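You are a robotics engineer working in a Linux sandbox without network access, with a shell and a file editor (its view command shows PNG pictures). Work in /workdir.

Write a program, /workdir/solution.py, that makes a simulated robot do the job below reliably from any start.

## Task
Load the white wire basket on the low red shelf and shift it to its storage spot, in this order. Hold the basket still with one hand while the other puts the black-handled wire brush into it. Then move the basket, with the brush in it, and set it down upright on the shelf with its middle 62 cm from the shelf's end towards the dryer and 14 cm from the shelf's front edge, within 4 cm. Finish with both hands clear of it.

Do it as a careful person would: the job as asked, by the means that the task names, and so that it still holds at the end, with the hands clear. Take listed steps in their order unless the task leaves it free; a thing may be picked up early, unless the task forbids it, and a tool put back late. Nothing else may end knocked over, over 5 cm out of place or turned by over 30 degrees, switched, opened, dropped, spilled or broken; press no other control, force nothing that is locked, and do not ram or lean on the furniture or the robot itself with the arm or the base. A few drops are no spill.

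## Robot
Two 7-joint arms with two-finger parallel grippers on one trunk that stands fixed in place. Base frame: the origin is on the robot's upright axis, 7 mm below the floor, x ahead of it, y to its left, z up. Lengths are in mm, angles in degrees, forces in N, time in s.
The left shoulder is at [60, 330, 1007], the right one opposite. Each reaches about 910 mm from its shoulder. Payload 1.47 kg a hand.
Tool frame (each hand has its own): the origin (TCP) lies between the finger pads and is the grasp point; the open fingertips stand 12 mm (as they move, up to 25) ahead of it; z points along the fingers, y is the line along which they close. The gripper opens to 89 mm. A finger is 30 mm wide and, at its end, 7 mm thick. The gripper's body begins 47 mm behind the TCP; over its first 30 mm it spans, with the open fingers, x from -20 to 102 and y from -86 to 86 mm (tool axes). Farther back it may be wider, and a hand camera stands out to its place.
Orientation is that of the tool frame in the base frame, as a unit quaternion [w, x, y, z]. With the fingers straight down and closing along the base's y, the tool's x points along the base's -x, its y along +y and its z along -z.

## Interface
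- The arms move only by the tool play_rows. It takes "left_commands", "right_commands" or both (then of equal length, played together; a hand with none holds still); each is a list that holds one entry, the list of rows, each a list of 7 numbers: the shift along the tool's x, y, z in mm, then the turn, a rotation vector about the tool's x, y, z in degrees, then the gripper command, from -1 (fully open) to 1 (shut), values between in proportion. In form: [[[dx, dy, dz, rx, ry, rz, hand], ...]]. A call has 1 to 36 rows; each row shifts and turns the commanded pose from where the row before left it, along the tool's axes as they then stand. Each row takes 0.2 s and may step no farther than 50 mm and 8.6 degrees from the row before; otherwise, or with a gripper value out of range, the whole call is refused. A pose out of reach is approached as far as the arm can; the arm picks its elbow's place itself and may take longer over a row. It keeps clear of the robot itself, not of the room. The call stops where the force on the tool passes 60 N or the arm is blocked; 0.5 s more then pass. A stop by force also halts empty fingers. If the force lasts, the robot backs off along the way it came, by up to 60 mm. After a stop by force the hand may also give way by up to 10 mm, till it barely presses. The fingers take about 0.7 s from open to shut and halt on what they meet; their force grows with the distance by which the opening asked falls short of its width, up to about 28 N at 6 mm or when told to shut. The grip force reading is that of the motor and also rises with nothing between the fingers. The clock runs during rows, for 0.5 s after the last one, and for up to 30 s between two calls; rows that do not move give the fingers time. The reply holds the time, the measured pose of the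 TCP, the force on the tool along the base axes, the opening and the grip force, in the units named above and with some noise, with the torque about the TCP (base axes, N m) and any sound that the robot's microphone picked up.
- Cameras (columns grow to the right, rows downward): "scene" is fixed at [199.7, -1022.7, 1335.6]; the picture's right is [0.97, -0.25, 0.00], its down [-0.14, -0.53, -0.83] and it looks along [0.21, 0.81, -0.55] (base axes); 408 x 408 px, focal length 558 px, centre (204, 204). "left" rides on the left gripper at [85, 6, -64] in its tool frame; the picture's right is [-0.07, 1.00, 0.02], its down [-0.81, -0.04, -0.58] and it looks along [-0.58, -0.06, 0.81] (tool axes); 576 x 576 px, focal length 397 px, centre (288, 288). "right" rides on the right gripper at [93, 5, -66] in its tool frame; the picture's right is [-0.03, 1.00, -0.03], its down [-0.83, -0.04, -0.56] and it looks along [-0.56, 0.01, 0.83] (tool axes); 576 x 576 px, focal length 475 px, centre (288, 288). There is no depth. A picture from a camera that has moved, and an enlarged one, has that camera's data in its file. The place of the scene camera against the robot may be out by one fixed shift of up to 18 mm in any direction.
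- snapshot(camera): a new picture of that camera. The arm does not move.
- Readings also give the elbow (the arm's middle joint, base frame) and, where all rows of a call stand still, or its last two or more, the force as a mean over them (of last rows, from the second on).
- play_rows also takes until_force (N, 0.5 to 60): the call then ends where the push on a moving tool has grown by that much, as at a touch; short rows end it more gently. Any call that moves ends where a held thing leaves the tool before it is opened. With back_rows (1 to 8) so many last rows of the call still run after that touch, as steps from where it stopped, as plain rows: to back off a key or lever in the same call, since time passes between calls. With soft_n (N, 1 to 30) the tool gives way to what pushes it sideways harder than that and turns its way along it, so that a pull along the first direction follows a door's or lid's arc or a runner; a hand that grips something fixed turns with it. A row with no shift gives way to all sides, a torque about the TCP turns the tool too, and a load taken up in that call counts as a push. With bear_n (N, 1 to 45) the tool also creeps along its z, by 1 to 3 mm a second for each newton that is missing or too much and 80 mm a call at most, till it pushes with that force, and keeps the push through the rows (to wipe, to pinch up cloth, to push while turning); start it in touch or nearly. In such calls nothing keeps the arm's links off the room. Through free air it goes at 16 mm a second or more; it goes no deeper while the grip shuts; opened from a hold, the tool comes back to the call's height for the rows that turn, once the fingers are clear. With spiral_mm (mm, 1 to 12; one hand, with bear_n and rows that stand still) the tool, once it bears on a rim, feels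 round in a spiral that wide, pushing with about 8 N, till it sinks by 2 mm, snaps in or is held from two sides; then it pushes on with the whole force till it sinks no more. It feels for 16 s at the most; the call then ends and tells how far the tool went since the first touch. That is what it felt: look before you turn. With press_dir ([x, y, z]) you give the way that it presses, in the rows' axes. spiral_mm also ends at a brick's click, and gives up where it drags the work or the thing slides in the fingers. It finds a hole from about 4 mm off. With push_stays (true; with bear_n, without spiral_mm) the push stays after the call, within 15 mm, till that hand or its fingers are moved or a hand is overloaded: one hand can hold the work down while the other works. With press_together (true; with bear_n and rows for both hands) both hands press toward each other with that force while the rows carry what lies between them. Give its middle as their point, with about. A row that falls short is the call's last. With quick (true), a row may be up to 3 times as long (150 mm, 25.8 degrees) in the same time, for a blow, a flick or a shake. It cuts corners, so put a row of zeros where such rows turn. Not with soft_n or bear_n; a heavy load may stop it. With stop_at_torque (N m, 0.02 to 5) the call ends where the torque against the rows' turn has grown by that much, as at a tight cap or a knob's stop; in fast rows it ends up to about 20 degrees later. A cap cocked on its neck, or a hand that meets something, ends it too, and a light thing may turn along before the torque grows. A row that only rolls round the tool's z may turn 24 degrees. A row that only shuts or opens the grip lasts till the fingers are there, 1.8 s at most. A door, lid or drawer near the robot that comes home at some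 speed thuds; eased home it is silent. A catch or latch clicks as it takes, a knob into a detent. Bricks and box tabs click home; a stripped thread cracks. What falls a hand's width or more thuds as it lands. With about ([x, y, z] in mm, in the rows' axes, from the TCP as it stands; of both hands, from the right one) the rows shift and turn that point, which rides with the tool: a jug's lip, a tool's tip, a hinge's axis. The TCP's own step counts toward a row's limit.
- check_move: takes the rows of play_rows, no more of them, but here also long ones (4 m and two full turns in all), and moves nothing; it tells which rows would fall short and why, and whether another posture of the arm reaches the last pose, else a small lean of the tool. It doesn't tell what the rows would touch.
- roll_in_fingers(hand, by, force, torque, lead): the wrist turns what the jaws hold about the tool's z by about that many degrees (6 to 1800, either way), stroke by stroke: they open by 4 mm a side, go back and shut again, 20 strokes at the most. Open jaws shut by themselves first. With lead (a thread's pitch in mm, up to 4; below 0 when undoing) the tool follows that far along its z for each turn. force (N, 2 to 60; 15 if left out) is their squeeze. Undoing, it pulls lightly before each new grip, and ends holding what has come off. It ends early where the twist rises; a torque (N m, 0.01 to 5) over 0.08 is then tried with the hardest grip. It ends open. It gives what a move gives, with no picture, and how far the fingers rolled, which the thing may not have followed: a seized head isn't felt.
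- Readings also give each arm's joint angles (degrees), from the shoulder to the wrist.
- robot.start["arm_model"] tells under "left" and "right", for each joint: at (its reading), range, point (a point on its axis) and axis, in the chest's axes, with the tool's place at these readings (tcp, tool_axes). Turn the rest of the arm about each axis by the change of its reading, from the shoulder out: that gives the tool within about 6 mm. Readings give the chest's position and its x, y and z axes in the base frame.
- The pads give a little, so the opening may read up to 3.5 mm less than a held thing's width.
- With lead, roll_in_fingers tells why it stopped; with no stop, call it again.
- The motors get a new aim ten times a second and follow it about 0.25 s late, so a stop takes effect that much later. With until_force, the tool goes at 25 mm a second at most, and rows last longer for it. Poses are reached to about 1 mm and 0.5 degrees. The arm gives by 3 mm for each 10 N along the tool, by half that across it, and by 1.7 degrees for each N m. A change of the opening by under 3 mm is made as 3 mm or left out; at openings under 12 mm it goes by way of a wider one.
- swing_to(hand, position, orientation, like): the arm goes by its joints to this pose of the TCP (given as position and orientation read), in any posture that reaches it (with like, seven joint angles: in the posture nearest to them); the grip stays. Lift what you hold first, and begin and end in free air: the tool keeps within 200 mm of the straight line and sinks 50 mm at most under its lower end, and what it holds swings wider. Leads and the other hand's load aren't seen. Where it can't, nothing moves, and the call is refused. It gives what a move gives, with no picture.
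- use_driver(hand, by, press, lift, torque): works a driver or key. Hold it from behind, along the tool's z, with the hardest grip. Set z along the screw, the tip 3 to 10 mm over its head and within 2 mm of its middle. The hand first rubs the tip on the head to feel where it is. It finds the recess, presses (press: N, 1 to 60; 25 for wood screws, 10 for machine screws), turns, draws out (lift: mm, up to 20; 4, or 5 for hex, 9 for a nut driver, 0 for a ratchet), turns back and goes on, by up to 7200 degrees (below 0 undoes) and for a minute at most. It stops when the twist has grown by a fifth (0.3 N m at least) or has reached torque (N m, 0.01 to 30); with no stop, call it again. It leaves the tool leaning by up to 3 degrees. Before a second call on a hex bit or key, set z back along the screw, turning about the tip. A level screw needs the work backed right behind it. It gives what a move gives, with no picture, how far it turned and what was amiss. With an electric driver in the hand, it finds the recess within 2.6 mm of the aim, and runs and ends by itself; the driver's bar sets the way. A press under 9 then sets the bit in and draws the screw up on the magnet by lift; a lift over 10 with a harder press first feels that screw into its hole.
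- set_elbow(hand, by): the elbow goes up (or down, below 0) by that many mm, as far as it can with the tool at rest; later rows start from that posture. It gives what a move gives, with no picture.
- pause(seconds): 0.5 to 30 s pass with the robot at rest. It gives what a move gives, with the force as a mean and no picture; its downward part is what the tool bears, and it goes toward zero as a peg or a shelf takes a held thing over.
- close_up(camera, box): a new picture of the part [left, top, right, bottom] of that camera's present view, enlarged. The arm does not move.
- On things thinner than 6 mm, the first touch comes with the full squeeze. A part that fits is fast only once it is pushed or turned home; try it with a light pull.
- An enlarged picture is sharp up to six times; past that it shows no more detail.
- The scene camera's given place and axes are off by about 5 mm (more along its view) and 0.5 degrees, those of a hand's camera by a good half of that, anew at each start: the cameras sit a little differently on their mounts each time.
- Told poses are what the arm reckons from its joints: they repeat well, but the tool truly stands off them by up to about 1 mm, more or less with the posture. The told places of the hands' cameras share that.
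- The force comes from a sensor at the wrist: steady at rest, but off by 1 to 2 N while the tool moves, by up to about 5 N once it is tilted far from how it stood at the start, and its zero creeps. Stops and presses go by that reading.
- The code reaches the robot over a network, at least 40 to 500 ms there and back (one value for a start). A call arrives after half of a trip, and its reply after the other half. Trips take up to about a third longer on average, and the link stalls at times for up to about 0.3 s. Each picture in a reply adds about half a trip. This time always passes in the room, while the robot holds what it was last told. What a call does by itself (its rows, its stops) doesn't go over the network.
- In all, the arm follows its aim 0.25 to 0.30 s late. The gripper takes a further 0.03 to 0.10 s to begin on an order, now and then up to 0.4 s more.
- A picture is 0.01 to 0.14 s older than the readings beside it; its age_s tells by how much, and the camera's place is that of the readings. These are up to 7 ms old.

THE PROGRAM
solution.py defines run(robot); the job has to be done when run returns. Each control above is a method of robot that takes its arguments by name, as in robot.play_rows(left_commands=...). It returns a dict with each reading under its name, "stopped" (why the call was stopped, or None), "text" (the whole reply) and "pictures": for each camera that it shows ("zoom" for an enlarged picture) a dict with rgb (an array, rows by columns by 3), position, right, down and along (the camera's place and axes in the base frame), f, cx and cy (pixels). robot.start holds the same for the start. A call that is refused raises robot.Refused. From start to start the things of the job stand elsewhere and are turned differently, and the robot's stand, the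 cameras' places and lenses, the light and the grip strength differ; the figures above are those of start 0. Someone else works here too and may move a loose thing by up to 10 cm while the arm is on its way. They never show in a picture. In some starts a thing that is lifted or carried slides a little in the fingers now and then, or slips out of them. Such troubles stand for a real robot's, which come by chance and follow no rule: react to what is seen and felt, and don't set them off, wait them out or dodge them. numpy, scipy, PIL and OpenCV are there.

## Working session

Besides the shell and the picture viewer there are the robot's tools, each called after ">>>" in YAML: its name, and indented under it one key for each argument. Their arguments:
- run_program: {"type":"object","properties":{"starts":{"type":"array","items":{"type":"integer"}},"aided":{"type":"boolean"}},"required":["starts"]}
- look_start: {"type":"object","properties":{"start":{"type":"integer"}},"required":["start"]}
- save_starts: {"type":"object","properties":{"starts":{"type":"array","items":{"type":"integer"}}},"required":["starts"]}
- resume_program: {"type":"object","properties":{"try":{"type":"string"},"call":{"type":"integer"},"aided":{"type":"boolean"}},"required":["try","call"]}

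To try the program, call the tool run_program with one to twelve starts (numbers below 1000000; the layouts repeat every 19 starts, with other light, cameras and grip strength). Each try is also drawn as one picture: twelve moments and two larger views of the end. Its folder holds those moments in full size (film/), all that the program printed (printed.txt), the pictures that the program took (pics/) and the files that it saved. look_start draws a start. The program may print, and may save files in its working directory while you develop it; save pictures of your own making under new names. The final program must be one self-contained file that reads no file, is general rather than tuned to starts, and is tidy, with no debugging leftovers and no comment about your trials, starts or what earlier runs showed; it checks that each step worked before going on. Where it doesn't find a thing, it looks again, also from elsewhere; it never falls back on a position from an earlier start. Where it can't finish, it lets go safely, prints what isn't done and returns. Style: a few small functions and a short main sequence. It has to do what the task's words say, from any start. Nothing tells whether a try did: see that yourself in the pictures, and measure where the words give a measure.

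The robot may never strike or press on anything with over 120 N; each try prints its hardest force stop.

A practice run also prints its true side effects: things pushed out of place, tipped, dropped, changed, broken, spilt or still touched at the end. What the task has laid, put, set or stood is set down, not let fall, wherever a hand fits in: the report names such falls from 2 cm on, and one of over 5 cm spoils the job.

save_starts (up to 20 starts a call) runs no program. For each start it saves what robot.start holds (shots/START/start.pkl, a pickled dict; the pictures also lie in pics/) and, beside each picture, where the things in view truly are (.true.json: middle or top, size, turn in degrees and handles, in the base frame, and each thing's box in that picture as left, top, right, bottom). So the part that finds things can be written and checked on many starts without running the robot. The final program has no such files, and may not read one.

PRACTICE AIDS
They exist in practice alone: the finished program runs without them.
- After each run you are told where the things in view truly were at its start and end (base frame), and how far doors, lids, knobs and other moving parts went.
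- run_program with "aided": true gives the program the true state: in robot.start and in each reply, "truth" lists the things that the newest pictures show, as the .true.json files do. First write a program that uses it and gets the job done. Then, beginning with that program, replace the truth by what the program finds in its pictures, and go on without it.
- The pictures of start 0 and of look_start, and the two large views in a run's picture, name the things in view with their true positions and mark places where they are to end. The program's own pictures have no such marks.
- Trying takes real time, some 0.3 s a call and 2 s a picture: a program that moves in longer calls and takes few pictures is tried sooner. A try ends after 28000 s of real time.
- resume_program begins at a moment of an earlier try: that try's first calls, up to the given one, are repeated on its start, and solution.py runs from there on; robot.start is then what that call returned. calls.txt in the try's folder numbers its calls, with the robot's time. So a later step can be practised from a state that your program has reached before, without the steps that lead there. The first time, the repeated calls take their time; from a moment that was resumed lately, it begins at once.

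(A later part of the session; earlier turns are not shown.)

View /workdir/dev/ends_049_050.png

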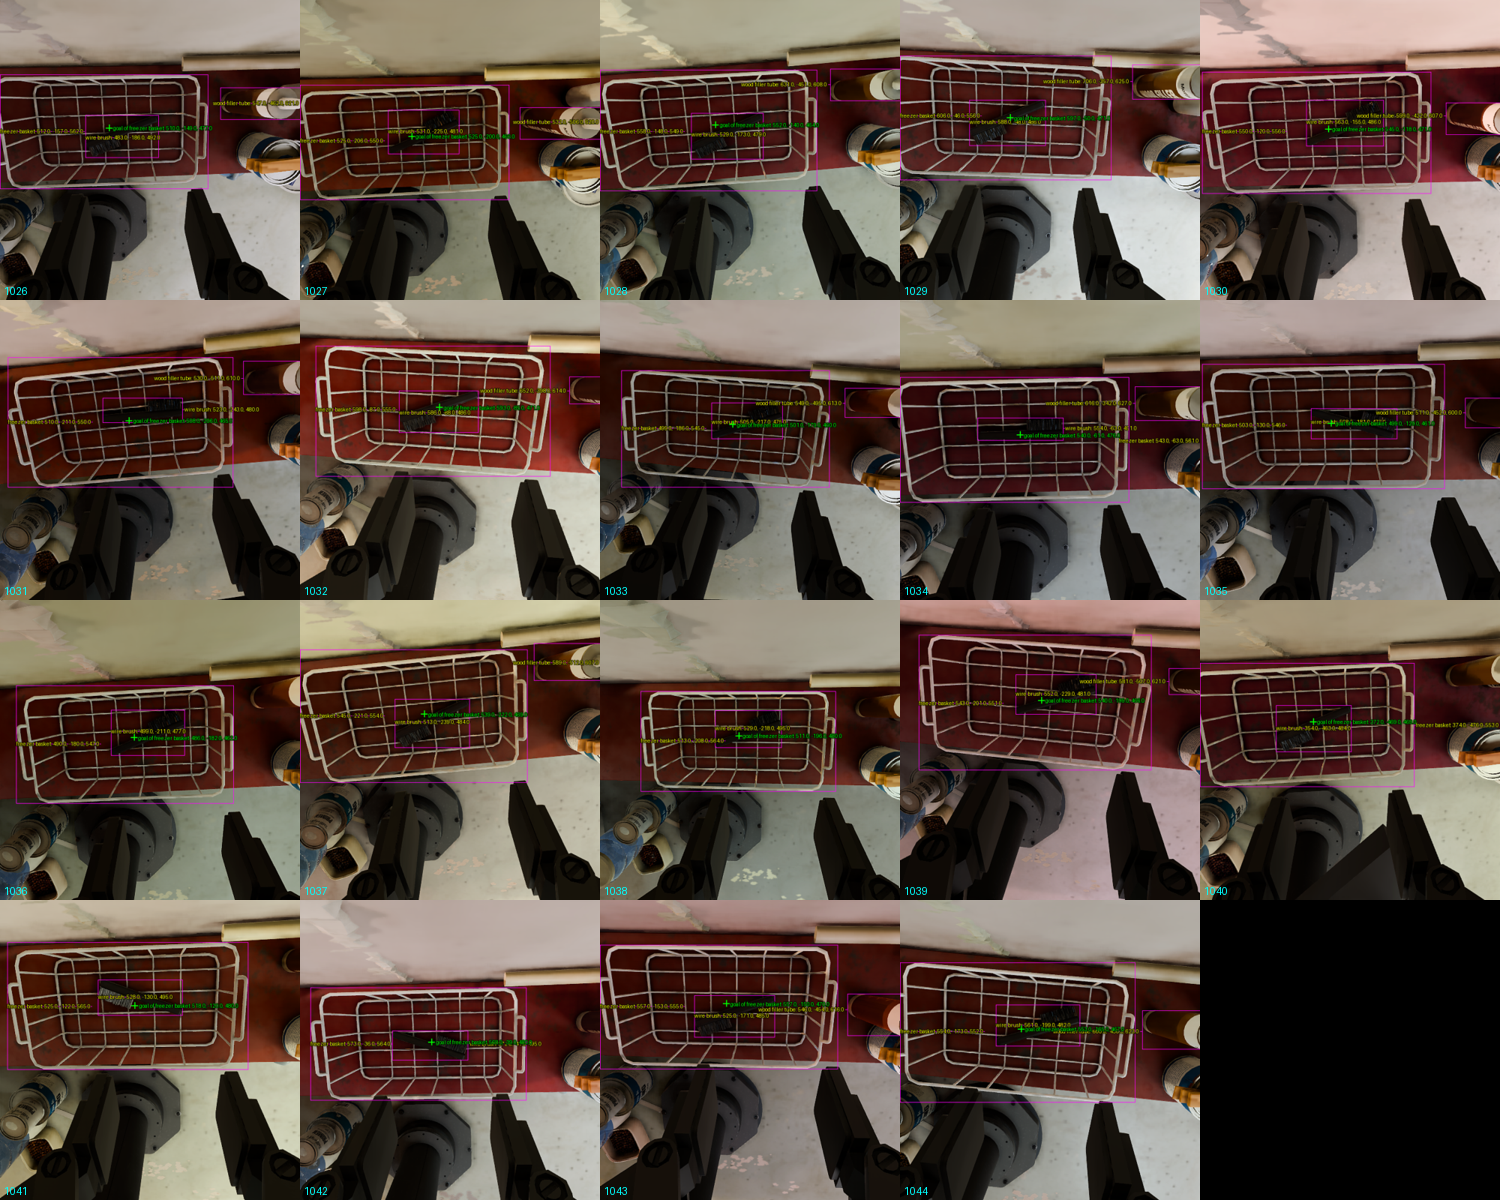

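View /workdir/runs/050_start1038/film.png

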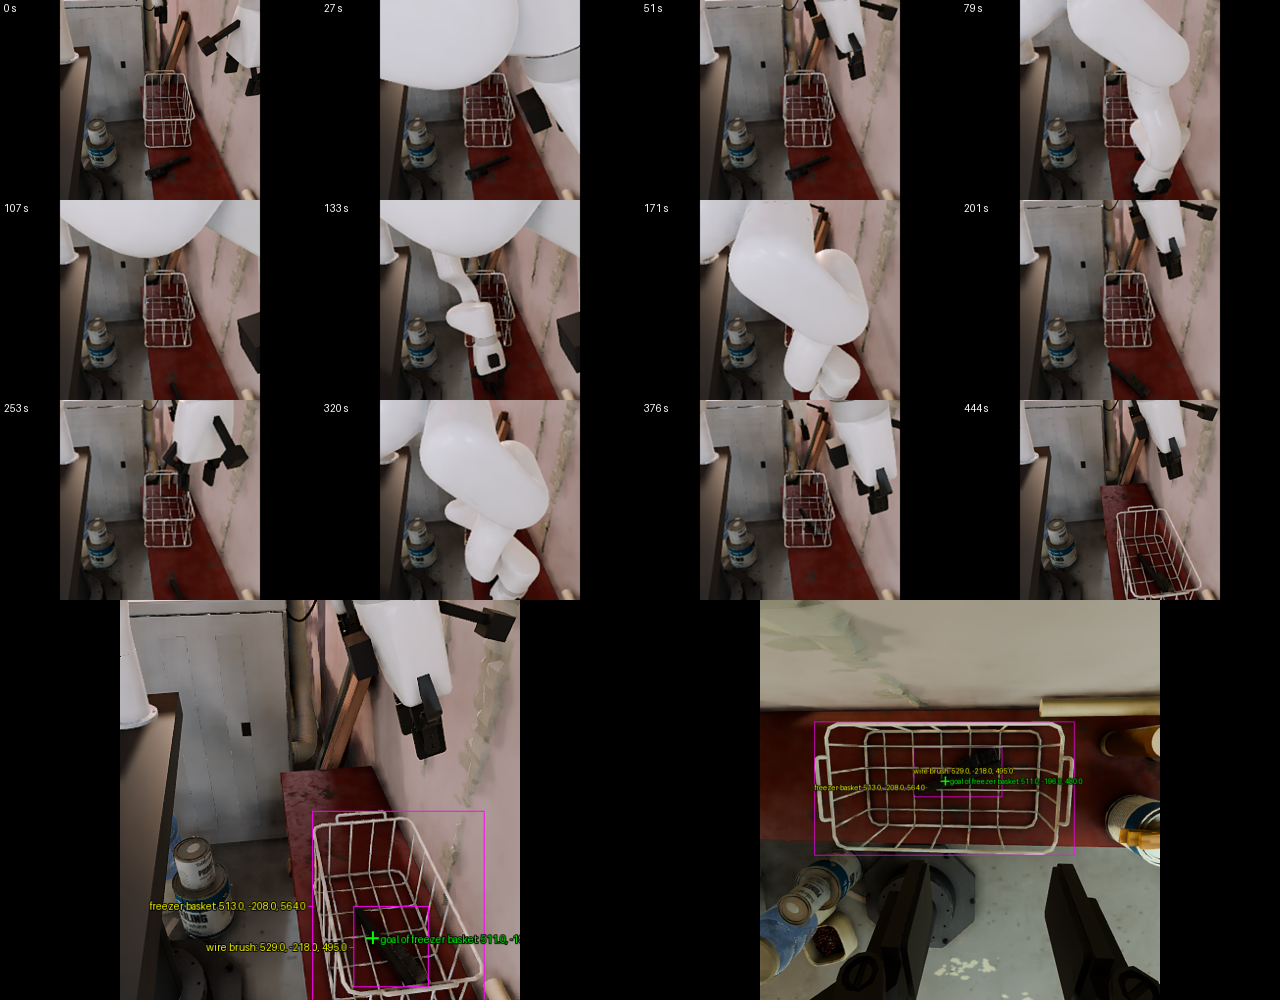

